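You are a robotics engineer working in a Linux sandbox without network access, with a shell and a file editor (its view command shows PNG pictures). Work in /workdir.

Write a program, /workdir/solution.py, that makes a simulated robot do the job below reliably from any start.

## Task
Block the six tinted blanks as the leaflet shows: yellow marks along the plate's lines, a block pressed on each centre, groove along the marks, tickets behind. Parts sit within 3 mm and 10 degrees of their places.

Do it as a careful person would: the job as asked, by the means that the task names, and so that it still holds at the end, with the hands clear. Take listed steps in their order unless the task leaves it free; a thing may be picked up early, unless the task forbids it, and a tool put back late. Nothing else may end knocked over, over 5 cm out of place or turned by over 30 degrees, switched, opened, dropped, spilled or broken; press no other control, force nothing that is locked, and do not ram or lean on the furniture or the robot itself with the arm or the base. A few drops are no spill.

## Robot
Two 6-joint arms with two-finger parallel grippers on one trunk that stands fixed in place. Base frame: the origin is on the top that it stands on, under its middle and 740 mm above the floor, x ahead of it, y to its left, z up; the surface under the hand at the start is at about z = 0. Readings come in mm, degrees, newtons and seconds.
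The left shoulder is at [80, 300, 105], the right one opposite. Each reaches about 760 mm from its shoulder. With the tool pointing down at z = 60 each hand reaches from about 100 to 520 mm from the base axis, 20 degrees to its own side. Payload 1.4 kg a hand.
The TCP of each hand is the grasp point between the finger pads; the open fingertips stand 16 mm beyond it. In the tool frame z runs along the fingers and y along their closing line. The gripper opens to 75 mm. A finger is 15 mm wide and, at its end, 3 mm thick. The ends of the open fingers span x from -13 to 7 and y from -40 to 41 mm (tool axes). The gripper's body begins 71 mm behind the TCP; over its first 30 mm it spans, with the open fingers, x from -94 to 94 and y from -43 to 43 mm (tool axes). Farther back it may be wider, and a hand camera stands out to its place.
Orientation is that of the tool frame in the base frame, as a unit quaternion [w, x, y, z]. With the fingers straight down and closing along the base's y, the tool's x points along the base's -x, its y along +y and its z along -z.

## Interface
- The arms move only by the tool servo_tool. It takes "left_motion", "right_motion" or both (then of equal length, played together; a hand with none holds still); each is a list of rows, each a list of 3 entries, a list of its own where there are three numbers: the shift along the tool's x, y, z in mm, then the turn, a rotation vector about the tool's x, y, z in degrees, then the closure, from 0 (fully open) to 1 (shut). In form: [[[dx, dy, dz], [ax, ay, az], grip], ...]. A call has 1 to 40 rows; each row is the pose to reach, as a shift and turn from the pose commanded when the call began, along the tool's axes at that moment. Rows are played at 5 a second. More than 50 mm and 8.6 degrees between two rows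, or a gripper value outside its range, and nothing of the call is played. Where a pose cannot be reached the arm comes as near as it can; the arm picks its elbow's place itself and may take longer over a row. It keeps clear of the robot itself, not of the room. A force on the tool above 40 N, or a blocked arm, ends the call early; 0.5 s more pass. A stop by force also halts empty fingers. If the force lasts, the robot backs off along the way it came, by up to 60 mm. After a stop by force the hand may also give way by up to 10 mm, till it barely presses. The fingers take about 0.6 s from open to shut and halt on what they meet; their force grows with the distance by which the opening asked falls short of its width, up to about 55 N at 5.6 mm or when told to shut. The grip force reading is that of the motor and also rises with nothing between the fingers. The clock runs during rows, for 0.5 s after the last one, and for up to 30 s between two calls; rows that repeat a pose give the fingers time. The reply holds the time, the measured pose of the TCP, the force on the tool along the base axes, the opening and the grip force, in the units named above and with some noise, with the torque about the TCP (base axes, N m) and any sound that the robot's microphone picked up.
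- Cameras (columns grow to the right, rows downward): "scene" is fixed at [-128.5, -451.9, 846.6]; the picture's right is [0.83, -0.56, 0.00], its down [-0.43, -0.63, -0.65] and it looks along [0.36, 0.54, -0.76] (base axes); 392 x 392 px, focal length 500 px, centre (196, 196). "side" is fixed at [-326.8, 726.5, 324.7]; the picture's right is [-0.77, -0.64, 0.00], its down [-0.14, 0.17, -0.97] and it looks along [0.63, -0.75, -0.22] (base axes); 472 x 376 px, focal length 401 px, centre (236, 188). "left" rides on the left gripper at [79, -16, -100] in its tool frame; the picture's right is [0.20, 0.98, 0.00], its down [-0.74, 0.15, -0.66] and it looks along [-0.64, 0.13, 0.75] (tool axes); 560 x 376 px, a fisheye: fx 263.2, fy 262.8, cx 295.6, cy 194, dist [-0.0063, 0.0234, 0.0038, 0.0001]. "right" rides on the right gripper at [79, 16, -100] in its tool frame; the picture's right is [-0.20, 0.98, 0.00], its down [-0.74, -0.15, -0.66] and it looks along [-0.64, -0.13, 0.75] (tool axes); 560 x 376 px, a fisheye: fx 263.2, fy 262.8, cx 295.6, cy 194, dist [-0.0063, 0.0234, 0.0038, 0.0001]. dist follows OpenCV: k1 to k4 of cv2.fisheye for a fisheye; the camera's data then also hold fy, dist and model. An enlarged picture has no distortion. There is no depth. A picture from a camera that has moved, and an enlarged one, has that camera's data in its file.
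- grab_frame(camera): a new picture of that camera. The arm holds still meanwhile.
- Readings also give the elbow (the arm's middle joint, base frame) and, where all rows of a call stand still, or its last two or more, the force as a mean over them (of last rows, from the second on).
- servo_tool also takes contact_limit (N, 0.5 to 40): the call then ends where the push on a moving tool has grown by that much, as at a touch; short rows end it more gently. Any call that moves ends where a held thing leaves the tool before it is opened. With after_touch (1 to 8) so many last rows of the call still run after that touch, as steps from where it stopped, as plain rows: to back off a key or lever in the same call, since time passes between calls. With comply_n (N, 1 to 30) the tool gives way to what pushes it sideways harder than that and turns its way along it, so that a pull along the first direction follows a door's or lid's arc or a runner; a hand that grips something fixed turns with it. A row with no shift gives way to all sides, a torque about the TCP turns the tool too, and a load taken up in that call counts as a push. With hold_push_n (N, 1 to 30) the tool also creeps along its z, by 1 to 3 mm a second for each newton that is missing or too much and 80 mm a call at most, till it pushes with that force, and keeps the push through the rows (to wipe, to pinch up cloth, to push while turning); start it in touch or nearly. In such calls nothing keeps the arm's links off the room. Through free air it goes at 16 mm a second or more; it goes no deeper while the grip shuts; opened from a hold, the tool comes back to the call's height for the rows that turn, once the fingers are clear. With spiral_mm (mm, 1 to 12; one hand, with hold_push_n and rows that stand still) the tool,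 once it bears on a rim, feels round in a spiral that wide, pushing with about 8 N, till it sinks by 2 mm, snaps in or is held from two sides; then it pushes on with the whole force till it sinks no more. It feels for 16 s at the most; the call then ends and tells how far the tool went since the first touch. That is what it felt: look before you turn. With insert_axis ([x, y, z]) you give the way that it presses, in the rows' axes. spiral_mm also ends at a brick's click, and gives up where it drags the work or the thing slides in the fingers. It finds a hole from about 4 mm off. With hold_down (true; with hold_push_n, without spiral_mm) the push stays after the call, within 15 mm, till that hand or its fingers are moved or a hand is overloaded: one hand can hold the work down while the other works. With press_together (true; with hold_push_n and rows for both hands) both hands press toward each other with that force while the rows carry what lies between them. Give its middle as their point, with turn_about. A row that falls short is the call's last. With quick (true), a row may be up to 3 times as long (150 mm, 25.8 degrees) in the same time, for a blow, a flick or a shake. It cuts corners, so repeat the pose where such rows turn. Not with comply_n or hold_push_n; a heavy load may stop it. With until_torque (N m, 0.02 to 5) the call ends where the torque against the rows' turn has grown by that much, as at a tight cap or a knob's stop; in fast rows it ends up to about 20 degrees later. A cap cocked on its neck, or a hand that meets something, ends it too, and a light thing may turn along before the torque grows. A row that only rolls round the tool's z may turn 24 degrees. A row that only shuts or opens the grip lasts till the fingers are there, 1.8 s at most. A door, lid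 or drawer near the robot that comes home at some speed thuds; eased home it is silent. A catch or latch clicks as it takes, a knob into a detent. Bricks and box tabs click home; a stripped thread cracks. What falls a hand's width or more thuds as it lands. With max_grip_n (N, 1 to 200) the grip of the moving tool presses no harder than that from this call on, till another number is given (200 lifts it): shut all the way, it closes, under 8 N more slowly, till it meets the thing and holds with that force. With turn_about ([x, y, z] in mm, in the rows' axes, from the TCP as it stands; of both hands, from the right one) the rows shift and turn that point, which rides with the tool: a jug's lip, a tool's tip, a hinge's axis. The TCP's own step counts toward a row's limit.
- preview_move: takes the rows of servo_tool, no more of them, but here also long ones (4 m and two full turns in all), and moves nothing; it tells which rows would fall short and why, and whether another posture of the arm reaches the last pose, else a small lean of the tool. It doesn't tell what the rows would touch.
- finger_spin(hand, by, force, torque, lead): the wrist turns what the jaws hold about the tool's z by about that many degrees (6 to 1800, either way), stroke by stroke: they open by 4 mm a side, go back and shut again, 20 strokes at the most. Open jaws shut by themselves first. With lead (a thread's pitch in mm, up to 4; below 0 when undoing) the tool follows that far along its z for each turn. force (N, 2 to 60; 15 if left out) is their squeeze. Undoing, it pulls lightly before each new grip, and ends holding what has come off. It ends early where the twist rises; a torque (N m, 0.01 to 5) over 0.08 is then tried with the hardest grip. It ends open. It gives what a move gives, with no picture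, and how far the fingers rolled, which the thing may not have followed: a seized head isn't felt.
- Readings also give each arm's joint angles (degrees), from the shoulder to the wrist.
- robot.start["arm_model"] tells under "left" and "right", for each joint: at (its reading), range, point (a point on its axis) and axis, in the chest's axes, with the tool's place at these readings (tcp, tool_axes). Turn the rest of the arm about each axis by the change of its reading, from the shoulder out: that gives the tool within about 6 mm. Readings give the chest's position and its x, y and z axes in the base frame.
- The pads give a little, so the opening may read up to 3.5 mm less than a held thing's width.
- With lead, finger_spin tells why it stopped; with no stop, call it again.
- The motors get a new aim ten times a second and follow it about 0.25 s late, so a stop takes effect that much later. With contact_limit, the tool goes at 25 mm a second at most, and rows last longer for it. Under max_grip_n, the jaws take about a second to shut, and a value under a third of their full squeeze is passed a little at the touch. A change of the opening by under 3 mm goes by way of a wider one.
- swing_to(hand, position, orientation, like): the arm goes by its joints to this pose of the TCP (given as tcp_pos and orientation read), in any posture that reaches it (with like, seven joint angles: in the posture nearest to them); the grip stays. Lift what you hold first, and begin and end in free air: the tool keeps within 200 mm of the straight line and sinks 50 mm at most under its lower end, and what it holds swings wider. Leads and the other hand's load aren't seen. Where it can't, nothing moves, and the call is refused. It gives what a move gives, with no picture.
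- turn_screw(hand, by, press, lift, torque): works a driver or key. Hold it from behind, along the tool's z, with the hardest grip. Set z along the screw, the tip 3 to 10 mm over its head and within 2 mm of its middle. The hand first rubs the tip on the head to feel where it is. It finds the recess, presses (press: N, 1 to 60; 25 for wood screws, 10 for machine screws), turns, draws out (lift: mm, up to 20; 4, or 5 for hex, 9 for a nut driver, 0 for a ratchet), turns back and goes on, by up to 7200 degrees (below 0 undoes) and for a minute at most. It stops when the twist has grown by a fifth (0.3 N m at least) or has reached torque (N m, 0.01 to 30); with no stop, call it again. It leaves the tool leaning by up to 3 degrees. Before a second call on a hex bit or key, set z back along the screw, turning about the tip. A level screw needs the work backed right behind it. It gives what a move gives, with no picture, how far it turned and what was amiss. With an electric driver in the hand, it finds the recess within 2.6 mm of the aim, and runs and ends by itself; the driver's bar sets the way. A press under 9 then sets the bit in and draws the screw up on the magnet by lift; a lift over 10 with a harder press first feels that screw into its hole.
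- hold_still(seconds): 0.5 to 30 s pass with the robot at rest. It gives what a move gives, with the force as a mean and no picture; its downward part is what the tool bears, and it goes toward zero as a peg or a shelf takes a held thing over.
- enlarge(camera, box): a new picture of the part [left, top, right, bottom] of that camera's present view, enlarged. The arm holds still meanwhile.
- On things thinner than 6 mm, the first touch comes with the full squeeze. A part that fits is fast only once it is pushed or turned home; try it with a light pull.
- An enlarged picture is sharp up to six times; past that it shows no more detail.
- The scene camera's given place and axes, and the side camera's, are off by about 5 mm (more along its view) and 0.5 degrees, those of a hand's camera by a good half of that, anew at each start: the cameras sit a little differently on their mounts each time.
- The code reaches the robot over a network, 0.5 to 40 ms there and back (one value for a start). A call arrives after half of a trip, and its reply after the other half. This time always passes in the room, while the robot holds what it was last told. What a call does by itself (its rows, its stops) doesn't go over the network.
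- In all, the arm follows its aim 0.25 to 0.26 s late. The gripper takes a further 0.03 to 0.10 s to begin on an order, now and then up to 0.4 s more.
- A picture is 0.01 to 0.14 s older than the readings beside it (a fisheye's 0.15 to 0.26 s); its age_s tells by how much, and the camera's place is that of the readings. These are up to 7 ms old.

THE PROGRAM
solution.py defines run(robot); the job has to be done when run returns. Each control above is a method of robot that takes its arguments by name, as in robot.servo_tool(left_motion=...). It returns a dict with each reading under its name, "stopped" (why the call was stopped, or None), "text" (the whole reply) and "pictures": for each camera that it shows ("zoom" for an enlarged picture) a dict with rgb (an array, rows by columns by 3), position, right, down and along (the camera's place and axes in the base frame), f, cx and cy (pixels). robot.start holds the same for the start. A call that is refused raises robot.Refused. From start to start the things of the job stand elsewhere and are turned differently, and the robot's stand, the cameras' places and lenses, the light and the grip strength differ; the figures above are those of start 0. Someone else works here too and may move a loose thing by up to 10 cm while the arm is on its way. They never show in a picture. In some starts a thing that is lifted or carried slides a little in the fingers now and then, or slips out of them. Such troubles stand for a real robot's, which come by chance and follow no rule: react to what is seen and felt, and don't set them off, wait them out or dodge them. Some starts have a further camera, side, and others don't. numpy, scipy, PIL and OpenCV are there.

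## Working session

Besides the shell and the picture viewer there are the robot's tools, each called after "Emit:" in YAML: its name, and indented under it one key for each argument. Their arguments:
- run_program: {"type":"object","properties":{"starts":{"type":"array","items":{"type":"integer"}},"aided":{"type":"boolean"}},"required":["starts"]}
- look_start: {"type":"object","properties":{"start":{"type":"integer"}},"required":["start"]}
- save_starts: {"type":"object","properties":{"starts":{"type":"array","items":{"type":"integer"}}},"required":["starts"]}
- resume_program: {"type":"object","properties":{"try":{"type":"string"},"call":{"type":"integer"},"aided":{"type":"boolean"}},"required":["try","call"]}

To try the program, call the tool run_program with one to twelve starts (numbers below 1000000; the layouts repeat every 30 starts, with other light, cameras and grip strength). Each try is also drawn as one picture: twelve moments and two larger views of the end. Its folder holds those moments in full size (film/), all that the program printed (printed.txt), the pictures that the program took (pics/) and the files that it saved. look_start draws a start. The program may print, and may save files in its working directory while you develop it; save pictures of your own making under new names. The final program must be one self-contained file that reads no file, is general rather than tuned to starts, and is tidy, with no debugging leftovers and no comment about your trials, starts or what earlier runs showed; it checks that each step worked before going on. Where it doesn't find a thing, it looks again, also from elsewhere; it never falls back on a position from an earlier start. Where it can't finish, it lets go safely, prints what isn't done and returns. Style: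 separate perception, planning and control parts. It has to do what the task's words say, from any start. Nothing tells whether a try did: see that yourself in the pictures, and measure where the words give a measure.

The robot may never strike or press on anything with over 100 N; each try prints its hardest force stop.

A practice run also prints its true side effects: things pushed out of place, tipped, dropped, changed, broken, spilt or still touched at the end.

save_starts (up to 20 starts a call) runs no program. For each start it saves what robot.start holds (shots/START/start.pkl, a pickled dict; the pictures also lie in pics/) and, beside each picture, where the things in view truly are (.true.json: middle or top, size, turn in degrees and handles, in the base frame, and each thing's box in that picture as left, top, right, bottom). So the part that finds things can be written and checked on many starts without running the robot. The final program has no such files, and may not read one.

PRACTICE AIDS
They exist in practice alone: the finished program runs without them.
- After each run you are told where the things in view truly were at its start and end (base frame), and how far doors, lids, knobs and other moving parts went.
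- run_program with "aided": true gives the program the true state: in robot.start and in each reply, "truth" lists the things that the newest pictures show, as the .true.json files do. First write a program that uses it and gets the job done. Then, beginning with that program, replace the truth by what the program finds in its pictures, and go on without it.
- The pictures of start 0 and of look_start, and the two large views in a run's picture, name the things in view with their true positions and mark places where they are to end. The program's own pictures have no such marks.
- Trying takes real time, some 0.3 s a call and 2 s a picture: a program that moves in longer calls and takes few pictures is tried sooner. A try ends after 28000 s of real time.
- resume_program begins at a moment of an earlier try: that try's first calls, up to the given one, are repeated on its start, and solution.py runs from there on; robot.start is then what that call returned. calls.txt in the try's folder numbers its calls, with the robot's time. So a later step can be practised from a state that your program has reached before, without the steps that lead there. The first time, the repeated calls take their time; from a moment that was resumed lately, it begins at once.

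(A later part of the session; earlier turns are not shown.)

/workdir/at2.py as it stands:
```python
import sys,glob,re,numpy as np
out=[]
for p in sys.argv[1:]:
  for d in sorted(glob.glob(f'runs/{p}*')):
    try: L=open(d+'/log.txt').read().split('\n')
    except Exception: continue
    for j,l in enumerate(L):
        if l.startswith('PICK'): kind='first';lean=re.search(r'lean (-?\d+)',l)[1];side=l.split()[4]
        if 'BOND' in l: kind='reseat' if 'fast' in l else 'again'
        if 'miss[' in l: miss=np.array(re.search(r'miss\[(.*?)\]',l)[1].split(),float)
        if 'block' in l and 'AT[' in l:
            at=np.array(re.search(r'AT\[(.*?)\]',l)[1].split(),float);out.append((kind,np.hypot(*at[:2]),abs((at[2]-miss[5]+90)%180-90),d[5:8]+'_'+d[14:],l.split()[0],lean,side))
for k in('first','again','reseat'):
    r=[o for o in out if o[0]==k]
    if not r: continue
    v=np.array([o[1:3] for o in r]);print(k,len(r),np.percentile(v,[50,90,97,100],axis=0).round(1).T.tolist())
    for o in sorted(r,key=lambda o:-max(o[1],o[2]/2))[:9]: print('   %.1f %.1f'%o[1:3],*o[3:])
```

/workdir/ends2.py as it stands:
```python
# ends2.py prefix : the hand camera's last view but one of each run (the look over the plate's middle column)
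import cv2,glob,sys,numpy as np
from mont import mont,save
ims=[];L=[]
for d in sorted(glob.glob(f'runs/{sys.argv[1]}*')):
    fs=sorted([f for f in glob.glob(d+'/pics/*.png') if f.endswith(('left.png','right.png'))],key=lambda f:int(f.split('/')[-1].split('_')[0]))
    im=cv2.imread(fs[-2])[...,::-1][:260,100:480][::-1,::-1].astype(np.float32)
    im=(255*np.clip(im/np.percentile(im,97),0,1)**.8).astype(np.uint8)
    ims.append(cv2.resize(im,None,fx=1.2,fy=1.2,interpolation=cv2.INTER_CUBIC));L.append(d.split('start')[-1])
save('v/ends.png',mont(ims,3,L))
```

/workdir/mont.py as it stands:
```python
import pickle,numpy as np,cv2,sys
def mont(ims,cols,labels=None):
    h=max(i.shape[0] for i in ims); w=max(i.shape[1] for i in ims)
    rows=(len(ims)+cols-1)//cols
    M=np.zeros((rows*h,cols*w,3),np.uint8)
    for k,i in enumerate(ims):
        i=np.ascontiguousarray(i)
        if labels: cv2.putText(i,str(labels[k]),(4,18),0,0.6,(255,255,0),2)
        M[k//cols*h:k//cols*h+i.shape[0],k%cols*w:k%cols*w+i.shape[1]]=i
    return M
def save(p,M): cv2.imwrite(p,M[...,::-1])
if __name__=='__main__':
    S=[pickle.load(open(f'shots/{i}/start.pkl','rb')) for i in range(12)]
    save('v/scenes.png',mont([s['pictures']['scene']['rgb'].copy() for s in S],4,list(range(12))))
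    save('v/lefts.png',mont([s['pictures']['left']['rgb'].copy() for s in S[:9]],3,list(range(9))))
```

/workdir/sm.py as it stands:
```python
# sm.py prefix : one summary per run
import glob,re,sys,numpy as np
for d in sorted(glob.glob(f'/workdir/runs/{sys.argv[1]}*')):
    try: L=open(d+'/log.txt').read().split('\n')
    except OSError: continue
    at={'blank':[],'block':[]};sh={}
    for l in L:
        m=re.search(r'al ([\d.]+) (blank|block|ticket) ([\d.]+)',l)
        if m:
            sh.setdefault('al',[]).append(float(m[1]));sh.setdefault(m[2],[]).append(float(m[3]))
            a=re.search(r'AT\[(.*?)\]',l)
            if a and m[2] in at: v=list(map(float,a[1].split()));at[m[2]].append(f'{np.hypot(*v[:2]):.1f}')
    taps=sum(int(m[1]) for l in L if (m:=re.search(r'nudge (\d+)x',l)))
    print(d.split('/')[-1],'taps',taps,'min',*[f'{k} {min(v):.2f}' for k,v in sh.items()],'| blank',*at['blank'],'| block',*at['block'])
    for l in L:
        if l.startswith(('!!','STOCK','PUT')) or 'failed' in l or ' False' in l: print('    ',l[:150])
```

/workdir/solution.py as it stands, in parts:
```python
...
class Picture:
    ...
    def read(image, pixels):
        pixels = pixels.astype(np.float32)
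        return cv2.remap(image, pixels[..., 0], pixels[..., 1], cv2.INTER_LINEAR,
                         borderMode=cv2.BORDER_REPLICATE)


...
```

Emit:
run_program:
  starts: [424,425,426,427,428,429,430,431,432,433,434,435]

```text
start 424: the program ran to its end; ended at 671 s after 721 calls; force stops 0; side effects: none; picture: runs/048_start424/film.png
truly, at the start (base frame, mm): tinted blank middle [256.0, 262.0, 24.0], turned -50.0 degrees; edging block middle [222.0, 354.0, 16.0], turned 90.0 degrees; tinted blank middle [460.0, -122.0, 24.0], turned -136.0 degrees; edging block middle [281.0, -212.0, 16.0], turned -86.0 degrees; job ticket middle [437.0, 343.0, 33.0], turned -85.0 degrees; tinted blank middle [290.0, -134.0, 24.0], turned -6.0 degrees; edging block middle [279.0, 341.0, 16.0], turned -85.0 degrees; tinted blank middle [340.0, 269.0, 24.0], turned -110.0 degrees; edging block middle [326.0, -208.0, 16.0], turned -86.0 degrees; job ticket middle [472.0, 346.0, 33.0], turned -85.0 degrees; tinted blank middle [425.0, 277.0, 24.0], turned -25.0 degrees; edging block middle [324.0, 345.0, 16.0], turned -85.0 degrees; tinted blank middle [375.0, -128.0, 24.0], turned -66.0 degrees; edging block middle [371.0, -205.0, 16.0], turned -86.0 degrees; job ticket middle [367.0, 337.0, 33.0], turned -85.0 degrees; right safety lens middle [358.0, -306.0, 23.0], turned -90.0 degrees
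truly, at the end (base frame, mm): tinted blank middle [392.0, 165.0, 26.0], turned -90.0 degrees; edging block middle [313.0, 5.0, 36.0], turned 90.0 degrees; tinted blank middle [313.0, 164.0, 26.0], turned -90.0 degrees; edging block middle [394.0, 84.0, 36.0], turned -90.0 degrees; job ticket middle [453.0, 164.0, 35.0], turned -90.0 degrees; tinted blank middle [393.0, 84.0, 26.0], turned 90.0 degrees; edging block middle [312.0, 164.0, 36.0], turned -90.0 degrees; tinted blank middle [313.0, 86.0, 26.0], turned -90.0 degrees; edging block middle [393.0, 165.0, 36.0], turned -90.0 degrees; job ticket middle [453.0, 84.0, 35.0], turned -90.0 degrees; tinted blank middle [392.0, 5.0, 26.0], turned -90.0 degrees; edging block middle [314.0, 86.0, 36.0], turned -91.0 degrees; tinted blank middle [312.0, 4.0, 26.0], turned -90.0 degrees; edging block middle [392.0, 6.0, 36.0], turned 90.0 degrees; job ticket middle [452.0, 6.0, 35.0], turned -90.0 degrees; blank board middle [347.0, 304.0, 11.0], turned -85.0 degrees
truly, parts that move: left frame hinge turns from 0 (shut) to 80 (open) degrees: 0 at the start, 0 to 0 on the way, 0 at the end; teal right temple turns from 0 (shut) to 89 (open) degrees: 0 at the start, 0 to 0 on the way, 0 at the end

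start 425: the program ran to its end; ended at 675 s after 718 calls; force stops 0; side effects: none; picture: runs/048_start425/film.png
truly, at the start (base frame, mm): tinted blank middle [229.0, 226.0, 24.0], turned -51.0 degrees; edging block middle [210.0, 301.0, 16.0], turned -86.0 degrees; tinted blank middle [338.0, -150.0, 24.0], turned -146.0 degrees; edging block middle [127.0, -224.0, 16.0], turned 142.0 degrees; job ticket middle [412.0, 302.0, 33.0], turned -86.0 degrees; tinted blank middle [169.0, -131.0, 24.0], turned -16.0 degrees; edging block middle [255.0, 304.0, 16.0], turned -86.0 degrees; tinted blank middle [314.0, 231.0, 24.0], turned -111.0 degrees; edging block middle [175.0, -225.0, 16.0], turned 163.0 degrees; job ticket middle [447.0, 304.0, 33.0], turned -86.0 degrees; tinted blank middle [399.0, 236.0, 24.0], turned -26.0 degrees; edging block middle [300.0, 307.0, 16.0], turned -86.0 degrees; tinted blank middle [254.0, -141.0, 24.0], turned -76.0 degrees; edging block middle [235.0, -216.0, 16.0], turned -96.0 degrees; job ticket middle [342.0, 298.0, 33.0], turned -86.0 degrees; nose piece middle [401.0, -355.0, 14.0], turned -90.0 degrees
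truly, at the end (base frame, mm): tinted blank middle [342.0, 114.0, 26.0], turned -90.0 degrees; edging block middle [264.0, 115.0, 36.0], turned 90.0 degrees; tinted blank middle [263.0, 116.0, 26.0], turned 90.0 degrees; edging block middle [343.0, 36.0, 36.0], turned 90.0 degrees; job ticket middle [403.0, 115.0, 35.0], turned -90.0 degrees; tinted blank middle [342.0, 36.0, 26.0], turned -90.0 degrees; edging block middle [262.0, -45.0, 36.0], turned 89.0 degrees; tinted blank middle [263.0, 36.0, 26.0], turned -90.0 degrees; edging block middle [343.0, -45.0, 36.0], turned -90.0 degrees; job ticket middle [403.0, 36.0, 35.0], turned -90.0 degrees; tinted blank middle [342.0, -44.0, 26.0], turned 90.0 degrees; edging block middle [263.0, 36.0, 36.0], turned -91.0 degrees; tinted blank middle [262.0, -45.0, 26.0], turned 89.0 degrees; edging block middle [343.0, 114.0, 36.0], turned -91.0 degrees; job ticket middle [403.0, -44.0, 35.0], turned -90.0 degrees; blank board middle [321.0, 266.0, 11.0], turned -86.0 degrees
truly, parts that move: teal right temple turns from 0 (shut) to 89 (open) degrees: 0 at the start, 0 to 0 on the way, 0 at the end; left frame hinge turns from 0 (shut) to 80 (open) degrees: 0 at the start, 0 to 0 on the way, 0 at the end
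Trying again for the block on the back grey blank: the blue block is not where it was

start 426: the program ran to its end; ended at 590 s after 666 calls; force stops 0; side effects: none; picture: runs/048_start426/film.png
truly, at the start (base frame, mm): tinted blank middle [204.0, 589.0, 24.0], turned -56.0 degrees; edging block middle [190.0, 666.0, 16.0], turned -91.0 degrees; tinted blank middle [428.0, 168.0, 24.0], turned -141.0 degrees; edging block middle [224.0, 104.0, 16.0], turned -15.0 degrees; job ticket middle [392.0, 650.0, 33.0], turned -91.0 degrees; tinted blank middle [258.0, 172.0, 24.0], turned -11.0 degrees; edging block middle [233.0, 673.0, 16.0], turned 81.0 degrees; tinted blank middle [289.0, 587.0, 24.0], turned -116.0 degrees; edging block middle [286.0, 95.0, 16.0], turned -91.0 degrees; job ticket middle [427.0, 649.0, 33.0], turned -91.0 degrees; tinted blank middle [374.0, 585.0, 24.0], turned -31.0 degrees; edging block middle [280.0, 664.0, 16.0], turned -91.0 degrees; tinted blank middle [343.0, 170.0, 24.0], turned -71.0 degrees; edging block middle [331.0, 94.0, 16.0], turned -91.0 degrees; job ticket middle [322.0, 651.0, 33.0], turned -91.0 degrees; right frame hinge middle [366.0, -254.0, 42.0], turned to 0.0 degrees (shut 0.0, open 80.0)
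truly, at the end (base frame, mm): tinted blank middle [313.0, 465.0, 26.0], turned -90.0 degrees; edging block middle [312.0, 466.0, 36.0], turned -91.0 degrees; tinted blank middle [392.0, 465.0, 26.0], turned -90.0 degrees; edging block middle [392.0, 466.0, 36.0], turned 89.0 degrees; job ticket middle [453.0, 466.0, 35.0], turned -90.0 degrees; tinted blank middle [393.0, 384.0, 26.0], turned 90.0 degrees; edging block middle [311.0, 386.0, 36.0], turned 89.0 degrees; tinted blank middle [312.0, 385.0, 26.0], turned -90.0 degrees; edging block middle [394.0, 384.0, 36.0], turned -91.0 degrees; job ticket middle [453.0, 385.0, 35.0], turned -90.0 degrees; tinted blank middle [313.0, 306.0, 26.0], turned -91.0 degrees; edging block middle [313.0, 307.0, 36.0], turned 89.0 degrees; tinted blank middle [392.0, 306.0, 26.0], turned -91.0 degrees; edging block middle [393.0, 306.0, 36.0], turned -91.0 degrees; job ticket middle [453.0, 306.0, 35.0], turned -90.0 degrees; left side shield middle [270.0, -364.0, 29.0], turned -90.0 degrees
truly, parts that move: right frame hinge turns from 0 (shut) to 80 (open) degrees: 0 at the start, 0 to 0 on the way, 0 at the end

start 427: the program ran to its end; ended at 720 s after 779 calls; force stops 0; side effects: none; picture: runs/048_start427/film.png
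truly, at the start (base frame, mm): tinted blank middle [228.0, 279.0, 24.0], turned -54.0 degrees; edging block middle [195.0, 351.0, 16.0], turned 117.0 degrees; tinted blank middle [449.0, -97.0, 24.0], turned -129.0 degrees; edging block middle [283.0, -210.0, 16.0], turned -79.0 degrees; job ticket middle [414.0, 347.0, 33.0], turned -89.0 degrees; tinted blank middle [283.0, -131.0, 24.0], turned 1.0 degrees; edging block middle [244.0, 349.0, 16.0], turned 164.0 degrees; tinted blank middle [313.0, 281.0, 24.0], turned -114.0 degrees; edging block middle [328.0, -201.0, 16.0], turned -79.0 degrees; job ticket middle [449.0, 348.0, 33.0], turned -89.0 degrees; tinted blank middle [398.0, 282.0, 24.0], turned -29.0 degrees; edging block middle [302.0, 357.0, 16.0], turned -89.0 degrees; tinted blank middle [366.0, -114.0, 24.0], turned -59.0 degrees; edging block middle [372.0, -192.0, 16.0], turned -79.0 degrees; job ticket middle [344.0, 346.0, 33.0], turned -89.0 degrees; right safety lens middle [358.0, -306.0, 23.0], turned -90.0 degrees
truly, at the end (base frame, mm): tinted blank middle [313.0, 165.0, 26.0], turned -91.0 degrees; edging block middle [312.0, 6.0, 36.0], turned 88.0 degrees; tinted blank middle [393.0, 164.0, 26.0], turned -90.0 degrees; edging block middle [393.0, 164.0, 36.0], turned -91.0 degrees; job ticket middle [453.0, 164.0, 35.0], turned -90.0 degrees; tinted blank middle [393.0, 85.0, 26.0], turned 90.0 degrees; edging block middle [312.0, 165.0, 36.0], turned 89.0 degrees; tinted blank middle [312.0, 86.0, 26.0], turned -90.0 degrees; edging block middle [393.0, 84.0, 36.0], turned -90.0 degrees; job ticket middle [452.0, 84.0, 35.0], turned -90.0 degrees; tinted blank middle [313.0, 6.0, 26.0], turned -91.0 degrees; edging block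 middle [312.0, 86.0, 36.0], turned -91.0 degrees; tinted blank middle [392.0, 4.0, 26.0], turned -89.0 degrees; edging block middle [393.0, 5.0, 36.0], turned 90.0 degrees; job ticket middle [452.0, 5.0, 35.0], turned -90.0 degrees; blank board middle [322.0, 315.0, 11.0], turned -89.0 degrees
truly, parts that move: teal right temple turns from 0 (shut) to 89 (open) degrees: 0 at the start, 0 to 0 on the way, 0 at the end; left frame hinge turns from 0 (shut) to 80 (open) degrees: 0 at the start, 0 to 0 on the way, 0 at the end

start 428: the program ran to its end; ended at 688 s after 718 calls; force stops 0; side effects: none; picture: runs/048_start428/film.png
truly, at the start (base frame, mm): tinted blank middle [256.0, 279.0, 24.0], turned -51.0 degrees; edging block middle [236.0, 355.0, 16.0], turned -86.0 degrees; tinted blank middle [435.0, -122.0, 24.0], turned -139.0 degrees; edging block middle [252.0, -203.0, 16.0], turned -89.0 degrees; job ticket middle [439.0, 356.0, 33.0], turned -86.0 degrees; tinted blank middle [265.0, -126.0, 24.0], turned -9.0 degrees; edging block middle [281.0, 358.0, 16.0], turned -86.0 degrees; tinted blank middle [341.0, 284.0, 24.0], turned -111.0 degrees; edging block middle [297.0, -202.0, 16.0], turned -89.0 degrees; job ticket middle [474.0, 358.0, 33.0], turned -86.0 degrees; tinted blank middle [426.0, 290.0, 24.0], turned -26.0 degrees; edging block middle [326.0, 361.0, 16.0], turned -86.0 degrees; tinted blank middle [350.0, -124.0, 24.0], turned -69.0 degrees; edging block middle [342.0, -201.0, 16.0], turned -89.0 degrees; job ticket middle [369.0, 351.0, 33.0], turned -86.0 degrees; right safety lens middle [358.0, -306.0, 23.0], turned -90.0 degrees
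truly, at the end (base frame, mm): tinted blank middle [393.0, 165.0, 26.0], turned -90.0 degrees; edging block middle [312.0, 166.0, 36.0], turned -90.0 degrees; tinted blank middle [311.0, 165.0, 26.0], turned -90.0 degrees; edging block middle [395.0, 84.0, 36.0], turned -90.0 degrees; job ticket middle [453.0, 164.0, 35.0], turned -90.0 degrees; tinted blank middle [394.0, 85.0, 26.0], turned 90.0 degrees; edging block middle [313.0, 6.0, 36.0], turned -91.0 degrees; tinted blank middle [313.0, 86.0, 26.0], turned -90.0 degrees; edging block middle [393.0, 165.0, 36.0], turned -91.0 degrees; job ticket middle [453.0, 84.0, 35.0], turned -90.0 degrees; tinted blank middle [313.0, 6.0, 26.0], turned -91.0 degrees; edging block middle [313.0, 86.0, 36.0], turned -91.0 degrees; tinted blank middle [393.0, 4.0, 26.0], turned 90.0 degrees; edging block middle [393.0, 4.0, 36.0], turned 90.0 degrees; job ticket middle [453.0, 5.0, 35.0], turned -90.0 degrees; blank board middle [349.0, 319.0, 11.0], turned -87.0 degrees
truly, parts that move: left frame hinge turns from 0 (shut) to 80 (open) degrees: 0 at the start, 0 to 0 on the way, 0 at the end; teal right temple turns from 0 (shut) to 89 (open) degrees: 0 at the start, 0 to 0 on the way, 0 at the end

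start 429: the program ran to its end; ended at 630 s after 689 calls; force stops 0; side effects: none; picture: runs/048_start429/film.png
truly, at the start (base frame, mm): tinted blank middle [208.0, 379.0, 24.0], turned -53.0 degrees; edging block middle [191.0, 456.0, 16.0], turned -88.0 degrees; tinted blank middle [349.0, -35.0, 24.0], turned -143.0 degrees; edging block middle [160.0, -103.0, 16.0], turned -93.0 degrees; job ticket middle [393.0, 450.0, 33.0], turned -88.0 degrees; tinted blank middle [179.0, -27.0, 24.0], turned -13.0 degrees; edging block middle [236.0, 457.0, 16.0], turned -88.0 degrees; tinted blank middle [293.0, 382.0, 24.0], turned -113.0 degrees; edging block middle [205.0, -105.0, 16.0], turned -93.0 degrees; job ticket middle [428.0, 451.0, 33.0], turned -88.0 degrees; tinted blank middle [378.0, 384.0, 24.0], turned -28.0 degrees; edging block middle [281.0, 459.0, 16.0], turned -88.0 degrees; tinted blank middle [264.0, -31.0, 24.0], turned -73.0 degrees; edging block middle [245.0, -93.0, 16.0], turned -103.0 degrees; job ticket middle [323.0, 448.0, 33.0], turned -88.0 degrees; left frame hinge middle [366.0, -316.0, 42.0], turned to 0.0 degrees (shut 0.0, open 80.0)
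truly, at the end (base frame, mm): tinted blank middle [312.0, 265.0, 26.0], turned -90.0 degrees; edging block middle [312.0, 265.0, 36.0], turned -91.0 degrees; tinted blank middle [392.0, 265.0, 26.0], turned -90.0 degrees; edging block middle [393.0, 266.0, 36.0], turned -90.0 degrees; job ticket middle [453.0, 264.0, 35.0], turned -90.0 degrees; tinted blank middle [393.0, 185.0, 26.0], turned 90.0 degrees; edging block middle [312.0, 106.0, 36.0], turned 89.0 degrees; tinted blank middle [312.0, 185.0, 26.0], turned -90.0 degrees; edging block middle [393.0, 185.0, 36.0], turned 90.0 degrees; job ticket middle [453.0, 184.0, 35.0], turned -90.0 degrees; tinted blank middle [312.0, 106.0, 26.0], turned -90.0 degrees; edging block middle [312.0, 185.0, 36.0], turned -91.0 degrees; tinted blank middle [393.0, 106.0, 26.0], turned -90.0 degrees; edging block middle [393.0, 106.0, 36.0], turned -90.0 degrees; job ticket middle [453.0, 104.0, 35.0], turned -90.0 degrees; right frame hinge middle [366.0, -454.0, 42.0], turned to 0.0 degrees (shut 0.0, open 80.0)
truly, parts that move: left frame hinge turns from 0 (shut) to 80 (open) degrees: 0 at the start, 0 to 0 on the way, 0 at the end; teal right temple turns from 0 (shut) to 89 (open) degrees: 0 at the start, 0 to 0 on the way, 0 at the end; right frame hinge turns from 0 (shut) to 80 (open) degrees: 0 at the start, 0 to 0 on the way, 0 at the end

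start 430: the program ran to its end; ended at 536 s after 633 calls; force stops 0; side effects: none; picture: runs/048_start430/film.png
truly, at the start (base frame, mm): tinted blank middle [160.0, 515.0, 24.0], turned -50.0 degrees; edging block middle [139.0, 591.0, 16.0], turned -85.0 degrees; tinted blank middle [393.0, 140.0, 24.0], turned -145.0 degrees; edging block middle [185.0, 80.0, 16.0], turned 13.0 degrees; job ticket middle [342.0, 595.0, 33.0], turned -85.0 degrees; tinted blank middle [223.0, 154.0, 24.0], turned -15.0 degrees; edging block middle [184.0, 594.0, 16.0], turned -85.0 degrees; tinted blank middle [245.0, 522.0, 24.0], turned -110.0 degrees; edging block middle [247.0, 75.0, 16.0], turned -95.0 degrees; job ticket middle [376.0, 598.0, 33.0], turned -85.0 degrees; tinted blank middle [330.0, 529.0, 24.0], turned -25.0 degrees; edging block middle [229.0, 598.0, 16.0], turned -85.0 degrees; tinted blank middle [308.0, 147.0, 24.0], turned -75.0 degrees; edging block middle [291.0, 71.0, 16.0], turned -95.0 degrees; job ticket middle [272.0, 590.0, 33.0], turned -85.0 degrees; right frame hinge middle [316.0, -304.0, 42.0], turned to 0.0 degrees (shut 0.0, open 80.0)
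truly, at the end (base frame, mm): tinted blank middle [263.0, 414.0, 26.0], turned -91.0 degrees; edging block middle [263.0, 335.0, 36.0], turned -91.0 degrees; tinted blank middle [342.0, 415.0, 26.0], turned -90.0 degrees; edging block middle [343.0, 416.0, 36.0], turned 90.0 degrees; job ticket middle [403.0, 414.0, 35.0], turned -90.0 degrees; tinted blank middle [342.0, 336.0, 26.0], turned 90.0 degrees; edging block middle [263.0, 255.0, 36.0], turned 89.0 degrees; tinted blank middle [263.0, 335.0, 26.0], turned -91.0 degrees; edging block middle [343.0, 336.0, 36.0], turned -90.0 degrees; job ticket middle [404.0, 335.0, 35.0], turned -90.0 degrees; tinted blank middle [262.0, 256.0, 26.0], turned -91.0 degrees; edging block middle [263.0, 415.0, 36.0], turned -92.0 degrees; tinted blank middle [342.0, 255.0, 26.0], turned -90.0 degrees; edging block middle [342.0, 256.0, 36.0], turned -90.0 degrees; job ticket middle [403.0, 255.0, 35.0], turned -90.0 degrees; right frame hinge middle [316.0, -304.0, 42.0], turned to 0.0 degrees (shut 0.0, open 80.0)
truly, parts that move: right frame hinge turns from 0 (shut) to 80 (open) degrees: 0 at the start, 0 to 0 on the way, 0 at the end

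start 431: the program ran to its end; ended at 566 s after 638 calls; force stops 0; side effects: none; picture: runs/048_start431/film.png
truly, at the start (base frame, mm): tinted blank middle [229.0, 363.0, 24.0], turned -48.0 degrees; edging block middle [205.0, 438.0, 16.0], turned -83.0 degrees; tinted blank middle [392.0, -1.0, 24.0], turned -143.0 degrees; edging block middle [190.0, -73.0, 16.0], turned -60.0 degrees; job ticket middle [407.0, 449.0, 33.0], turned -83.0 degrees; tinted blank middle [222.0, 8.0, 24.0], turned -13.0 degrees; edging block middle [249.0, 443.0, 16.0], turned -83.0 degrees; tinted blank middle [313.0, 373.0, 24.0], turned -108.0 degrees; edging block middle [248.0, -70.0, 16.0], turned -93.0 degrees; job ticket middle [442.0, 453.0, 33.0], turned -83.0 degrees; tinted blank middle [397.0, 383.0, 24.0], turned -23.0 degrees; edging block middle [294.0, 448.0, 16.0], turned -83.0 degrees; tinted blank middle [307.0, 3.0, 24.0], turned -73.0 degrees; edging block middle [308.0, -69.0, 16.0], turned 26.0 degrees; job ticket middle [337.0, 441.0, 33.0], turned -83.0 degrees; left frame hinge middle [366.0, -316.0, 42.0], turned to 0.0 degrees (shut 0.0, open 80.0)
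truly, at the end (base frame, mm): tinted blank middle [312.0, 264.0, 26.0], turned -90.0 degrees; edging block middle [312.0, 106.0, 36.0], turned 89.0 degrees; tinted blank middle [392.0, 266.0, 26.0], turned -90.0 degrees; edging block middle [393.0, 266.0, 36.0], turned -90.0 degrees; job ticket middle [453.0, 265.0, 35.0], turned -90.0 degrees; tinted blank middle [394.0, 185.0, 26.0], turned 90.0 degrees; edging block middle [312.0, 265.0, 36.0], turned -90.0 degrees; tinted blank middle [313.0, 186.0, 26.0], turned -90.0 degrees; edging block middle [393.0, 184.0, 36.0], turned -90.0 degrees; job ticket middle [453.0, 186.0, 35.0], turned -90.0 degrees; tinted blank middle [312.0, 105.0, 26.0], turned -90.0 degrees; edging block middle [313.0, 185.0, 36.0], turned -90.0 degrees; tinted blank middle [392.0, 106.0, 26.0], turned -90.0 degrees; edging block middle [392.0, 105.0, 36.0], turned 90.0 degrees; job ticket middle [453.0, 106.0, 35.0], turned -90.0 degrees; frame front middle [351.0, -385.0, 28.0], turned -90.0 degrees
truly, parts that move: left frame hinge turns from 0 (shut) to 80 (open) degrees: 0 at the start, 0 to 0 on the way, 0 at the end; teal right temple turns from 0 (shut) to 89 (open) degrees: 0 at the start, 0 to 0 on the way, 0 at the end

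start 432: the program ran to its end; ended at 650 s after 733 calls; force stops 0; side effects: none; picture: runs/048_start432/film.png
truly, at the start (base frame, mm): tinted blank middle [282.0, 213.0, 24.0], turned -50.0 degrees; edging block middle [260.0, 289.0, 16.0], turned -85.0 degrees; tinted blank middle [377.0, -148.0, 24.0], turned -145.0 degrees; edging block middle [187.0, -210.0, 16.0], turned -95.0 degrees; job ticket middle [462.0, 295.0, 33.0], turned -85.0 degrees; tinted blank middle [208.0, -134.0, 24.0], turned -15.0 degrees; edging block middle [305.0, 293.0, 16.0], turned -85.0 degrees; tinted blank middle [366.0, 221.0, 24.0], turned -110.0 degrees; edging block middle [229.0, -232.0, 16.0], turned -144.0 degrees; job ticket middle [497.0, 298.0, 33.0], turned -85.0 degrees; tinted blank middle [451.0, 229.0, 24.0], turned -25.0 degrees; edging block middle [350.0, 297.0, 16.0], turned -85.0 degrees; tinted blank middle [293.0, -141.0, 24.0], turned -75.0 degrees; edging block middle [276.0, -217.0, 16.0], turned -95.0 degrees; job ticket middle [393.0, 289.0, 33.0], turned -85.0 degrees; blank board middle [373.0, 256.0, 11.0], turned -85.0 degrees
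truly, at the end (base frame, mm): tinted blank middle [393.0, 116.0, 26.0], turned -90.0 degrees; edging block middle [313.0, 114.0, 36.0], turned -90.0 degrees; tinted blank middle [313.0, 114.0, 26.0], turned -90.0 degrees; edging block middle [392.0, 35.0, 36.0], turned -91.0 degrees; job ticket middle [453.0, 114.0, 35.0], turned -90.0 degrees; tinted blank middle [392.0, 35.0, 26.0], turned -90.0 degrees; edging block middle [312.0, -44.0, 36.0], turned 89.0 degrees; tinted blank middle [312.0, 35.0, 26.0], turned -90.0 degrees; edging block middle [393.0, 116.0, 36.0], turned -92.0 degrees; job ticket middle [453.0, 35.0, 35.0], turned -90.0 degrees; tinted blank middle [312.0, -45.0, 26.0], turned -91.0 degrees; edging block middle [312.0, 36.0, 36.0], turned -90.0 degrees; tinted blank middle [393.0, -45.0, 26.0], turned -90.0 degrees; edging block middle [392.0, -44.0, 36.0], turned -90.0 degrees; job ticket middle [452.0, -45.0, 35.0], turned -90.0 degrees; blank board middle [373.0, 256.0, 11.0], turned -85.0 degrees
truly, parts that move: teal right temple turns from 0 (shut) to 89 (open) degrees: 0 at the start, 0 to 0 on the way, 0 at the end

start 433: the program ran to its end; ended at 586 s after 631 calls; force stops 0; side effects: none; picture: runs/048_start433/film.png
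truly, at the start (base frame, mm): tinted blank middle [239.0, 379.0, 24.0], turned -56.0 degrees; edging block middle [210.0, 449.0, 16.0], turned -47.0 degrees; tinted blank middle [268.0, -18.0, 24.0], turned -140.0 degrees; edging block middle [83.0, -95.0, 16.0], turned -90.0 degrees; job ticket middle [427.0, 441.0, 33.0], turned -91.0 degrees; tinted blank middle [98.0, -18.0, 24.0], turned -10.0 degrees; edging block middle [270.0, 455.0, 16.0], turned -91.0 degrees; tinted blank middle [324.0, 378.0, 24.0], turned -116.0 degrees; edging block middle [128.0, -95.0, 16.0], turned -90.0 degrees; job ticket middle [462.0, 441.0, 33.0], turned -91.0 degrees; tinted blank middle [409.0, 376.0, 24.0], turned -31.0 degrees; edging block middle [315.0, 455.0, 16.0], turned -91.0 degrees; tinted blank middle [183.0, -18.0, 24.0], turned -70.0 degrees; edging block middle [173.0, -95.0, 16.0], turned -90.0 degrees; job ticket middle [357.0, 442.0, 33.0], turned -91.0 degrees; teal right temple middle [200.0, 629.0, 7.0], turned to 0.0 degrees (shut 0.0, open 89.0)
truly, at the end (base frame, mm): tinted blank middle [263.0, 265.0, 26.0], turned -91.0 degrees; edging block middle [263.0, 185.0, 36.0], turned 90.0 degrees; tinted blank middle [343.0, 264.0, 26.0], turned -90.0 degrees; edging block middle [342.0, 265.0, 36.0], turned -90.0 degrees; job ticket middle [403.0, 266.0, 35.0], turned -90.0 degrees; tinted blank middle [342.0, 186.0, 26.0], turned 90.0 degrees; edging block middle [263.0, 106.0, 36.0], turned -91.0 degrees; tinted blank middle [262.0, 186.0, 26.0], turned 90.0 degrees; edging block middle [343.0, 185.0, 36.0], turned -91.0 degrees; job ticket middle [403.0, 185.0, 35.0], turned -90.0 degrees; tinted blank middle [262.0, 106.0, 26.0], turned -91.0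 degrees; edging block middle [263.0, 265.0, 36.0], turned -91.0 degrees; tinted blank middle [342.0, 106.0, 26.0], turned -90.0 degrees; edging block middle [343.0, 106.0, 36.0], turned -90.0 degrees; job ticket middle [404.0, 105.0, 35.0], turned -90.0 degrees; frame front middle [301.0, -385.0, 28.0], turned -90.0 degrees
truly, parts that move: teal right temple turns from 0 (shut) to 89 (open) degrees: 0 at the start, 0 to 0 on the way, 0 at the end

start 434: the program ran to its end; ended at 602 s after 658 calls; force stops 0; side effects: none; picture: runs/048_start434/film.png
truly, at the start (base frame, mm): tinted blank middle [117.0, 559.0, 24.0], turned -52.0 degrees; edging block middle [98.0, 635.0, 16.0], turned -87.0 degrees; tinted blank middle [345.0, 199.0, 24.0], turned -130.0 degrees; edging block middle [175.0, 92.0, 16.0], turned -80.0 degrees; job ticket middle [301.0, 632.0, 33.0], turned -87.0 degrees; tinted blank middle [177.0, 170.0, 24.0], turned 0.0 degrees; edging block middle [134.0, 643.0, 16.0], turned 105.0 degrees; tinted blank middle [202.0, 563.0, 24.0], turned -112.0 degrees; edging block middle [220.0, 99.0, 16.0], turned -80.0 degrees; job ticket middle [336.0, 634.0, 33.0], turned -87.0 degrees; tinted blank middle [286.0, 567.0, 24.0], turned -27.0 degrees; edging block middle [188.0, 639.0, 16.0], turned -87.0 degrees; tinted blank middle [261.0, 184.0, 24.0], turned -60.0 degrees; edging block middle [264.0, 107.0, 16.0], turned -80.0 degrees; job ticket middle [231.0, 629.0, 33.0], turned -87.0 degrees; leaflet middle [540.0, 346.0, 133.0], turned -90.0 degrees
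truly, at the end (base frame, mm): tinted blank middle [213.0, 464.0, 26.0], turned -90.0 degrees; edging block middle [213.0, 464.0, 36.0], turned 90.0 degrees; tinted blank middle [292.0, 464.0, 26.0], turned -90.0 degrees; edging block middle [292.0, 465.0, 36.0], turned -90.0 degrees; job ticket middle [353.0, 464.0, 35.0], turned -90.0 degrees; tinted blank middle [292.0, 384.0, 26.0], turned 90.0 degrees; edging block middle [214.0, 305.0, 36.0], turned 90.0 degrees; tinted blank middle [212.0, 385.0, 26.0], turned -91.0 degrees; edging block middle [293.0, 384.0, 36.0], turned -90.0 degrees; job ticket middle [353.0, 384.0, 35.0], turned -90.0 degrees; tinted blank middle [292.0, 305.0, 26.0], turned -90.0 degrees; edging block middle [212.0, 386.0, 36.0], turned -92.0 degrees; tinted blank middle [213.0, 305.0, 26.0], turned 90.0 degrees; edging block middle [293.0, 305.0, 36.0], turned -90.0 degrees; job ticket middle [353.0, 305.0, 35.0], turned -90.0 degrees; right frame hinge middle [266.0, -254.0, 42.0], turned to 0.0 degrees (shut 0.0, open 80.0)
truly, parts that move: right frame hinge turns from 0 (shut) to 80 (open) degrees: 0 at the start, 0 to 0 on the way, 0 at the end

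start 435: the program ran to its end; ended at 618 s after 671 calls; force stops 0; side effects: none; picture: runs/048_start435/film.png
truly, at the start (base frame, mm): tinted blank middle [231.0, 260.0, 24.0], turned -50.0 degrees; edging block middle [210.0, 336.0, 16.0], turned -85.0 degrees; tinted blank middle [462.0, -116.0, 24.0], turned -142.0 degrees; edging block middle [275.0, -188.0, 16.0], turned -92.0 degrees; job ticket middle [412.0, 341.0, 33.0], turned -85.0 degrees; tinted blank middle [292.0, -112.0, 24.0], turned -12.0 degrees; edging block middle [255.0, 339.0, 16.0], turned -85.0 degrees; tinted blank middle [316.0, 267.0, 24.0], turned -110.0 degrees; edging block middle [320.0, -189.0, 16.0], turned -92.0 degrees; job ticket middle [447.0, 344.0, 33.0], turned -85.0 degrees; tinted blank middle [401.0, 275.0, 24.0], turned -25.0 degrees; edging block middle [299.0, 343.0, 16.0], turned -85.0 degrees; tinted blank middle [377.0, -114.0, 24.0], turned -72.0 degrees; edging block middle [365.0, -191.0, 16.0], turned -92.0 degrees; job ticket middle [342.0, 335.0, 33.0], turned -85.0 degrees; right safety lens middle [358.0, -306.0, 23.0], turned -90.0 degrees
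truly, at the end (base frame, mm): tinted blank middle [392.0, 165.0, 26.0], turned -90.0 degrees; edging block middle [312.0, 85.0, 36.0], turned -91.0 degrees; tinted blank middle [313.0, 165.0, 26.0], turned -90.0 degrees; edging block middle [393.0, 85.0, 36.0], turned -91.0 degrees; job ticket middle [453.0, 164.0, 35.0], turned -90.0 degrees; tinted blank middle [393.0, 86.0, 26.0], turned -90.0 degrees; edging block middle [312.0, 5.0, 36.0], turned -90.0 degrees; tinted blank middle [312.0, 86.0, 26.0], turned -90.0 degrees; edging block middle [392.0, 166.0, 36.0], turned -90.0 degrees; job ticket middle [453.0, 85.0, 35.0], turned -90.0 degrees; tinted blank middle [392.0, 5.0, 26.0], turned 90.0 degrees; edging block middle [312.0, 165.0, 36.0], turned -90.0 degrees; tinted blank middle [312.0, 4.0, 26.0], turned -90.0 degrees; edging block middle [393.0, 5.0, 36.0], turned 90.0 degrees; job ticket middle [453.0, 5.0, 35.0], turned -90.0 degrees; blank board middle [322.0, 302.0, 11.0], turned -85.0 degrees
truly, parts that move: left frame hinge turns from 0 (shut) to 80 (open) degrees: 0 at the start, 0 to 0 on the way, 0 at the end; teal right temple turns from 0 (shut) to 89 (open) degrees: 0 at the start, 0 to 0 on the way, 0 at the end
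```

```bash
cd /workdir; python3 sm.py 048; python3 at2.py 048; python3 jd.py 048 | tail -8; python3 ends2.py 048
```

```text
048_start424 taps 106 min al 0.60 blank 0.83 block 0.78 ticket 0.86 | blank 1.2 1.0 1.0 0.4 0.5 0.7 | block 0.7 1.4 0.9 0.9 1.3 0.6
048_start425 taps 93 min al 0.72 blank 0.80 block 0.48 ticket 0.77 | blank 2.0 0.8 0.9 0.6 0.7 1.1 | block 0.8 0.6 1.0 1.6 0.1 1.1
     !! MEETS #387 left (True, True) [129 -219 21]
     !! TIGHT #387 left [129 -219 33]
     !! setback #393 the blue block is not where it was
     STOCK #395 ['block'] [174 -225]
048_start426 taps 53 min al 0.62 blank 0.81 block 0.75 ticket 0.82 | blank 0.6 0.5 1.2 1.0 1.1 1.1 | block 0.4 1.1 0.6 1.2 1.0 1.1
     STOCK #40 ['ticket'] []
048_start427 taps 152 min al 0.60 blank 0.79 block 0.72 ticket 0.74 | blank 2.1 0.9 0.7 0.3 0.4 0.8 | block 0.1 0.4 0.3 0.8 1.3 0.7
048_start428 taps 113 min al 0.64 blank 0.86 block 0.73 ticket 0.89 | blank 1.1 2.0 0.7 1.0 0.9 0.2 | block 0.9 0.4 0.5 1.7 1.4 0.4
048_start429 taps 93 min al 0.61 blank 0.86 block 0.85 ticket 0.74 | blank 0.8 0.9 0.3 0.5 0.6 1.4 | block 1.0 0.2 0.5 0.5 1.3 0.4
048_start430 taps 32 min al 0.62 blank 0.77 block 0.81 ticket 0.65 | blank 0.9 1.1 1.4 0.8 0.8 0.6 | block 1.2 0.7 1.3 1.6 0.2 0.7
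     STOCK #38 ['ticket'] []
048_start431 taps 56 min al 0.67 blank 0.82 block 0.74 ticket 0.68 | blank 0.7 0.7 1.0 0.9 0.4 0.6 | block 0.4 0.3 0.2 0.6 0.9 0.3
048_start432 taps 105 min al 0.64 blank 0.84 block 0.69 ticket 0.79 | blank 0.5 0.8 0.9 1.1 1.4 0.8 | block 0.4 0.3 0.3 0.7 0.4 0.4
048_start433 taps 58 min al 0.66 blank 0.80 block 0.82 ticket 0.71 | blank 0.4 0.7 1.1 0.8 0.9 0.8 | block 1.6 0.4 0.6 1.2 0.6 0.5
048_start434 taps 38 min al 0.65 blank 0.84 block 0.85 ticket 0.79 | blank 0.9 0.4 1.5 0.9 1.1 0.5 | block 0.3 1.1 0.6 0.6 1.0 0.6
     STOCK #43 ['ticket'] []
048_start435 taps 83 min al 0.64 blank 0.83 block 0.69 ticket 0.75 | blank 1.0 0.3 0.8 0.8 0.9 0.9 | block 0.9 0.3 1.3 1.1 0.6 0.5
first 72 [[0.6, 1.3, 1.6, 1.7], [0.6, 1.4, 1.7, 2.2]]
   1.7 0.6 048_428 #448 25 left
   1.6 0.7 048_433 #293 0 left
   1.6 0.4 048_430 #421 0 left
   1.6 0.8 048_425 #457 25 left
   1.4 0.4 048_424 #356 0 left
   1.4 0.9 048_428 #502 25 left
   1.3 0.6 048_427 #534 30 left
   1.3 0.1 048_430 #389 0 left
   1.3 0.9 048_435 #368 0 left
1.2 048_426 #433 first  x 0.8 y 0.9 held 10.3 handz -2.0 ang 75 tilt [-0.9  0. ] Fz 0.2 w 17.5 17.5 dz [0.2 3.3] lean 0
1.2 048_430 #309 first  x 1.0 y 0.6 held 11.3 handz -1.1 ang 89 tilt [-1.3 -0.8] Fz 1.6 w 17.5 17.5 dz [0.1 3.5] lean 0
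1.1 048_426 #356 first  x 0.3 y 1.1 held 13.3 handz 1.7 ang 89 tilt [-1.1 -1.3] Fz 1.5 w 17.3 17.3 dz [0.1 1.8] lean 0
1.1 048_425 #537 first  x 0.3 y 1.1 held 12.1 handz 0.3 ang 61 tilt [-0.6  0.2] Fz 1.8 w 17.5 17.5 dz [0.3 2.2] lean 5
1.1 048_426 #503 first  x 1.1 y 0.1 held 11.6 handz -1.1 ang 89 tilt [-0.6 -0.9] Fz -0.3 w 17.5 17.5 dz [0.3 1.2] lean 0
1.1 048_434 #357 first  x 1.0 y 0.4 held 10.5 handz -1.6 ang 75 tilt [-1.6 -1.6] Fz 1.8 w 17.4 17.4 dz [0.2 3.9] lean 0
first 72 [11.97 -0.01  1.81 17.45] [1.2  0.9  1.08 0.08]
again 0 nan nan/workdir/jd.py:30: RuntimeWarning: Mean of empty slice.
  v=np.array([(r[6],r[7],r[10],r[11]) for r in rows if r[3]==k]);print(k,len(v),v.mean(0).round(2),v.std(0).round(2))
numpy/_core/_methods.py:144: RuntimeWarning: invalid value encountered in scalar divide
  ret = ret.dtype.type(ret / rcount)
numpy/_core/_methods.py:222: RuntimeWarning: Degrees of freedom <= 0 for slice
  ret = _var(a, axis=axis, dtype=dtype, out=out, ddof=ddof,
numpy/_core/_methods.py:180: RuntimeWarning: invalid value encountered in divide
  arrmean = um.true_divide(arrmean, div, out=arrmean,
numpy/_core/_methods.py:214: RuntimeWarning: invalid value encountered in scalar divide
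  ret = ret.dtype.type(ret / rcount)
```

View /workdir/v/ends.png

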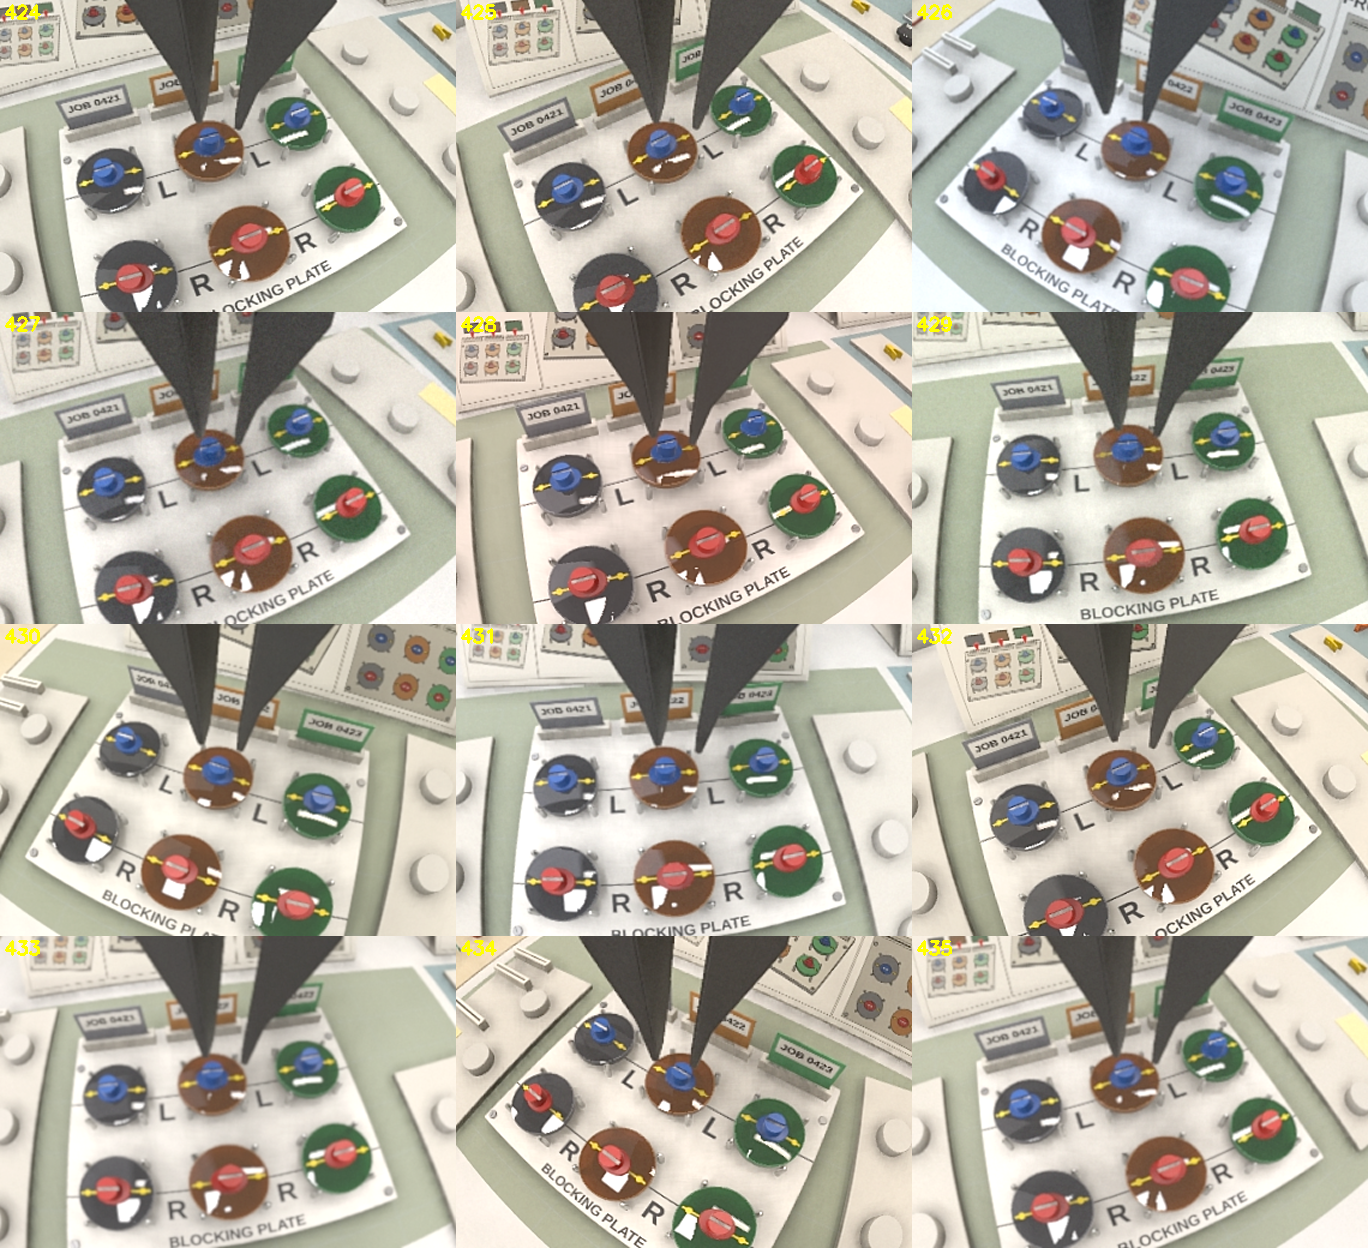

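```bash
cd /workdir; cp -r src src_048; cat src/*.py > solution.py; python3 -c "import ast;ast.parse(open('solution.py').read())"; python3 lint.py; wc -l solution.py; grep -nE "open\(|pickle|truth|print\(|start [0-9]|import " solution.py; sed -n 1,45p solution.py; sed -n '/#387/,/#405/p' runs/048_start425/log.txt | head -30
```

```text
unused globals [] unused methods []
2148 solution.py
7:import itertools
8:from contextlib import suppress
9:from dataclasses import dataclass, field
10:from functools import lru_cache
12:import cv2
13:import numpy as np
14:from scipy import ndimage
15:from scipy.optimize import linear_sum_assignment
16:from scipy.spatial import ConvexHull
17:from scipy.spatial.transform import Rotation
2085:            print(f"Trying again for {place.name}: {setback}")
2099:        print(f"Looking again for {places[0].name}")
2121:                print(f"Starting over: {setback}")
2142:                print(f"Not done: {place.name}")
"""Block six tinted lens blanks on the blocking plate, as the leaflet shows.

The arms' readings are off by millimetres and degrees, so every grasp and every placing is
steered by the hand camera: edge models of the plate, the boards, the parts and the fingers are
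traced in each picture. Lengths are in mm, angles in degrees, poses are 4 x 4 matrices.
"""
import itertools
from contextlib import suppress
from dataclasses import dataclass, field
from functools import lru_cache

import cv2
import numpy as np
from scipy import ndimage
from scipy.optimize import linear_sum_assignment
from scipy.spatial import ConvexHull
from scipy.spatial.transform import Rotation


class Setback(Exception):
    """A step did not work, perhaps because a part was not where it was thought to be."""

    def __init__(self, reason, part=None):
        super().__init__(reason)
        self.part = part


# ======================================================================================
# Geometry
# ======================================================================================

X, Y, Z = np.eye(3)


def shift(x=0.0, y=0.0, z=0.0):
    pose = np.eye(4)
    pose[:3, 3] = x, y, z
    return pose


def twist(vector):
    """The pose with the shift vector[:3] and the rotation vector vector[3:]."""
    pose = shift(*vector[:3])
    pose[:3, :3] = cv2.Rodrigues(np.radians(np.asarray(vector[3:6], float)))[0]
    return pose
!! MEETS #387 left (True, True) [129 -219 21]
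!! TIGHT #387 left [129 -219 33]
PICK #389 blue block left lean 25 cost 3.8 [174 -225 9] sag [0.0 -0.0 0.1 -0.1 -0.0 0.0] fr [0.2 0.3 0.5 0.6 0.5 0.4]
   #393 al 0.79 block 0.48 d[-1.5 -1.1 -0.2 -0.3 -0.3 -2.1] hand[1.5 -1.1 19.6 0.2 0.4 -0.1]
!! setback #393 the blue block is not where it was
STOCK #395 ['block'] [174 -225]
  id #400 blank [61 -224 0] NO 0.06
  id #401 blank [251 -378 0] NO 0.41
  id #402 block [173 -224 9] blue 0.00 0.99
PICK #404 blue block left lean 25 cost 3.6 [234 -216 9] sag [0.0 -0.0 0.1 -0.1 -0.0 0.0] fr [0.2 0.4 0.5 0.6 0.5 0.4]
   #408 al 0.83 block 0.96 hand[-3.0 -0.2 24.7 1.2 0.1 2.2]
   #412 al 0.76 block 0.90 hand[-0.5 -1.4 3.8 0.3 -0.3 0.1]
    nudge 8x [0.7 0.9 0.1] -> [1.8 -0.3 0.0]
   #425 al 0.75 block 0.90 hand[0.7 -0.3 0.6 -0.0 -0.2 0.4]
   #429 al 0.83 block 0.87 w13.6 held[1.4 -0.1 13.0]
   #434 al 0.73 block 0.73 miss[0.4 -1.1 32.4 0.2 0.3 -0.1] F[-1 -0 2]
    poise [31 2 117 36 79 -26]
   #437 al 0.77 block 0.73 miss[-0.8 -4.9 16.8 -2.1 1.4 0.1] F[2 -0 2]
    nudge 6x [0.8 -1.7 -0.1] -> [-0.0 -0.3 0.0]
   #445 al 0.79 block 0.73 miss[-2.0 -3.0 16.4 -1.7 1.6 -0.2] F[1 1 -0]
   #448 al 0.77 block 0.73 miss[-1.3 -1.2 3.7 0.2 0.9 -0.1] F[-2 -0 -0]
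    on 6.7 -> 3.1
  #450 push 24 [-0.3 0.1 21.4]
   #457 al 0.77 block 0.96 AT[-1.2 -1.0 -0.9]
PICK #461 blue block right lean 0 cost 1.9 [174 -225 9] sag [0.0 0.0 -0.1 0.1 0.0 0.0] fr [0.2 0.3 0.6 0.6 0.4 0.4]
   #465 al 0.77 block 0.92 hand[-0.9 1.8 27.5 -0.7 -0.4 4.3]
   #468 al 0.78 block 0.93 hand[-1.1 -0.1 0.3 -0.0 0.3 0.7]
   #472 al 0.79 block 1.00 w13.6 held[-1.4 0.0 12.3]
   #477 al 0.90 block 0.98 miss[2.1 -2.1 26.8 -0.7 -0.6 0.1] F[0 1 2]
    poise [48 28 83 66 90 -55]
```

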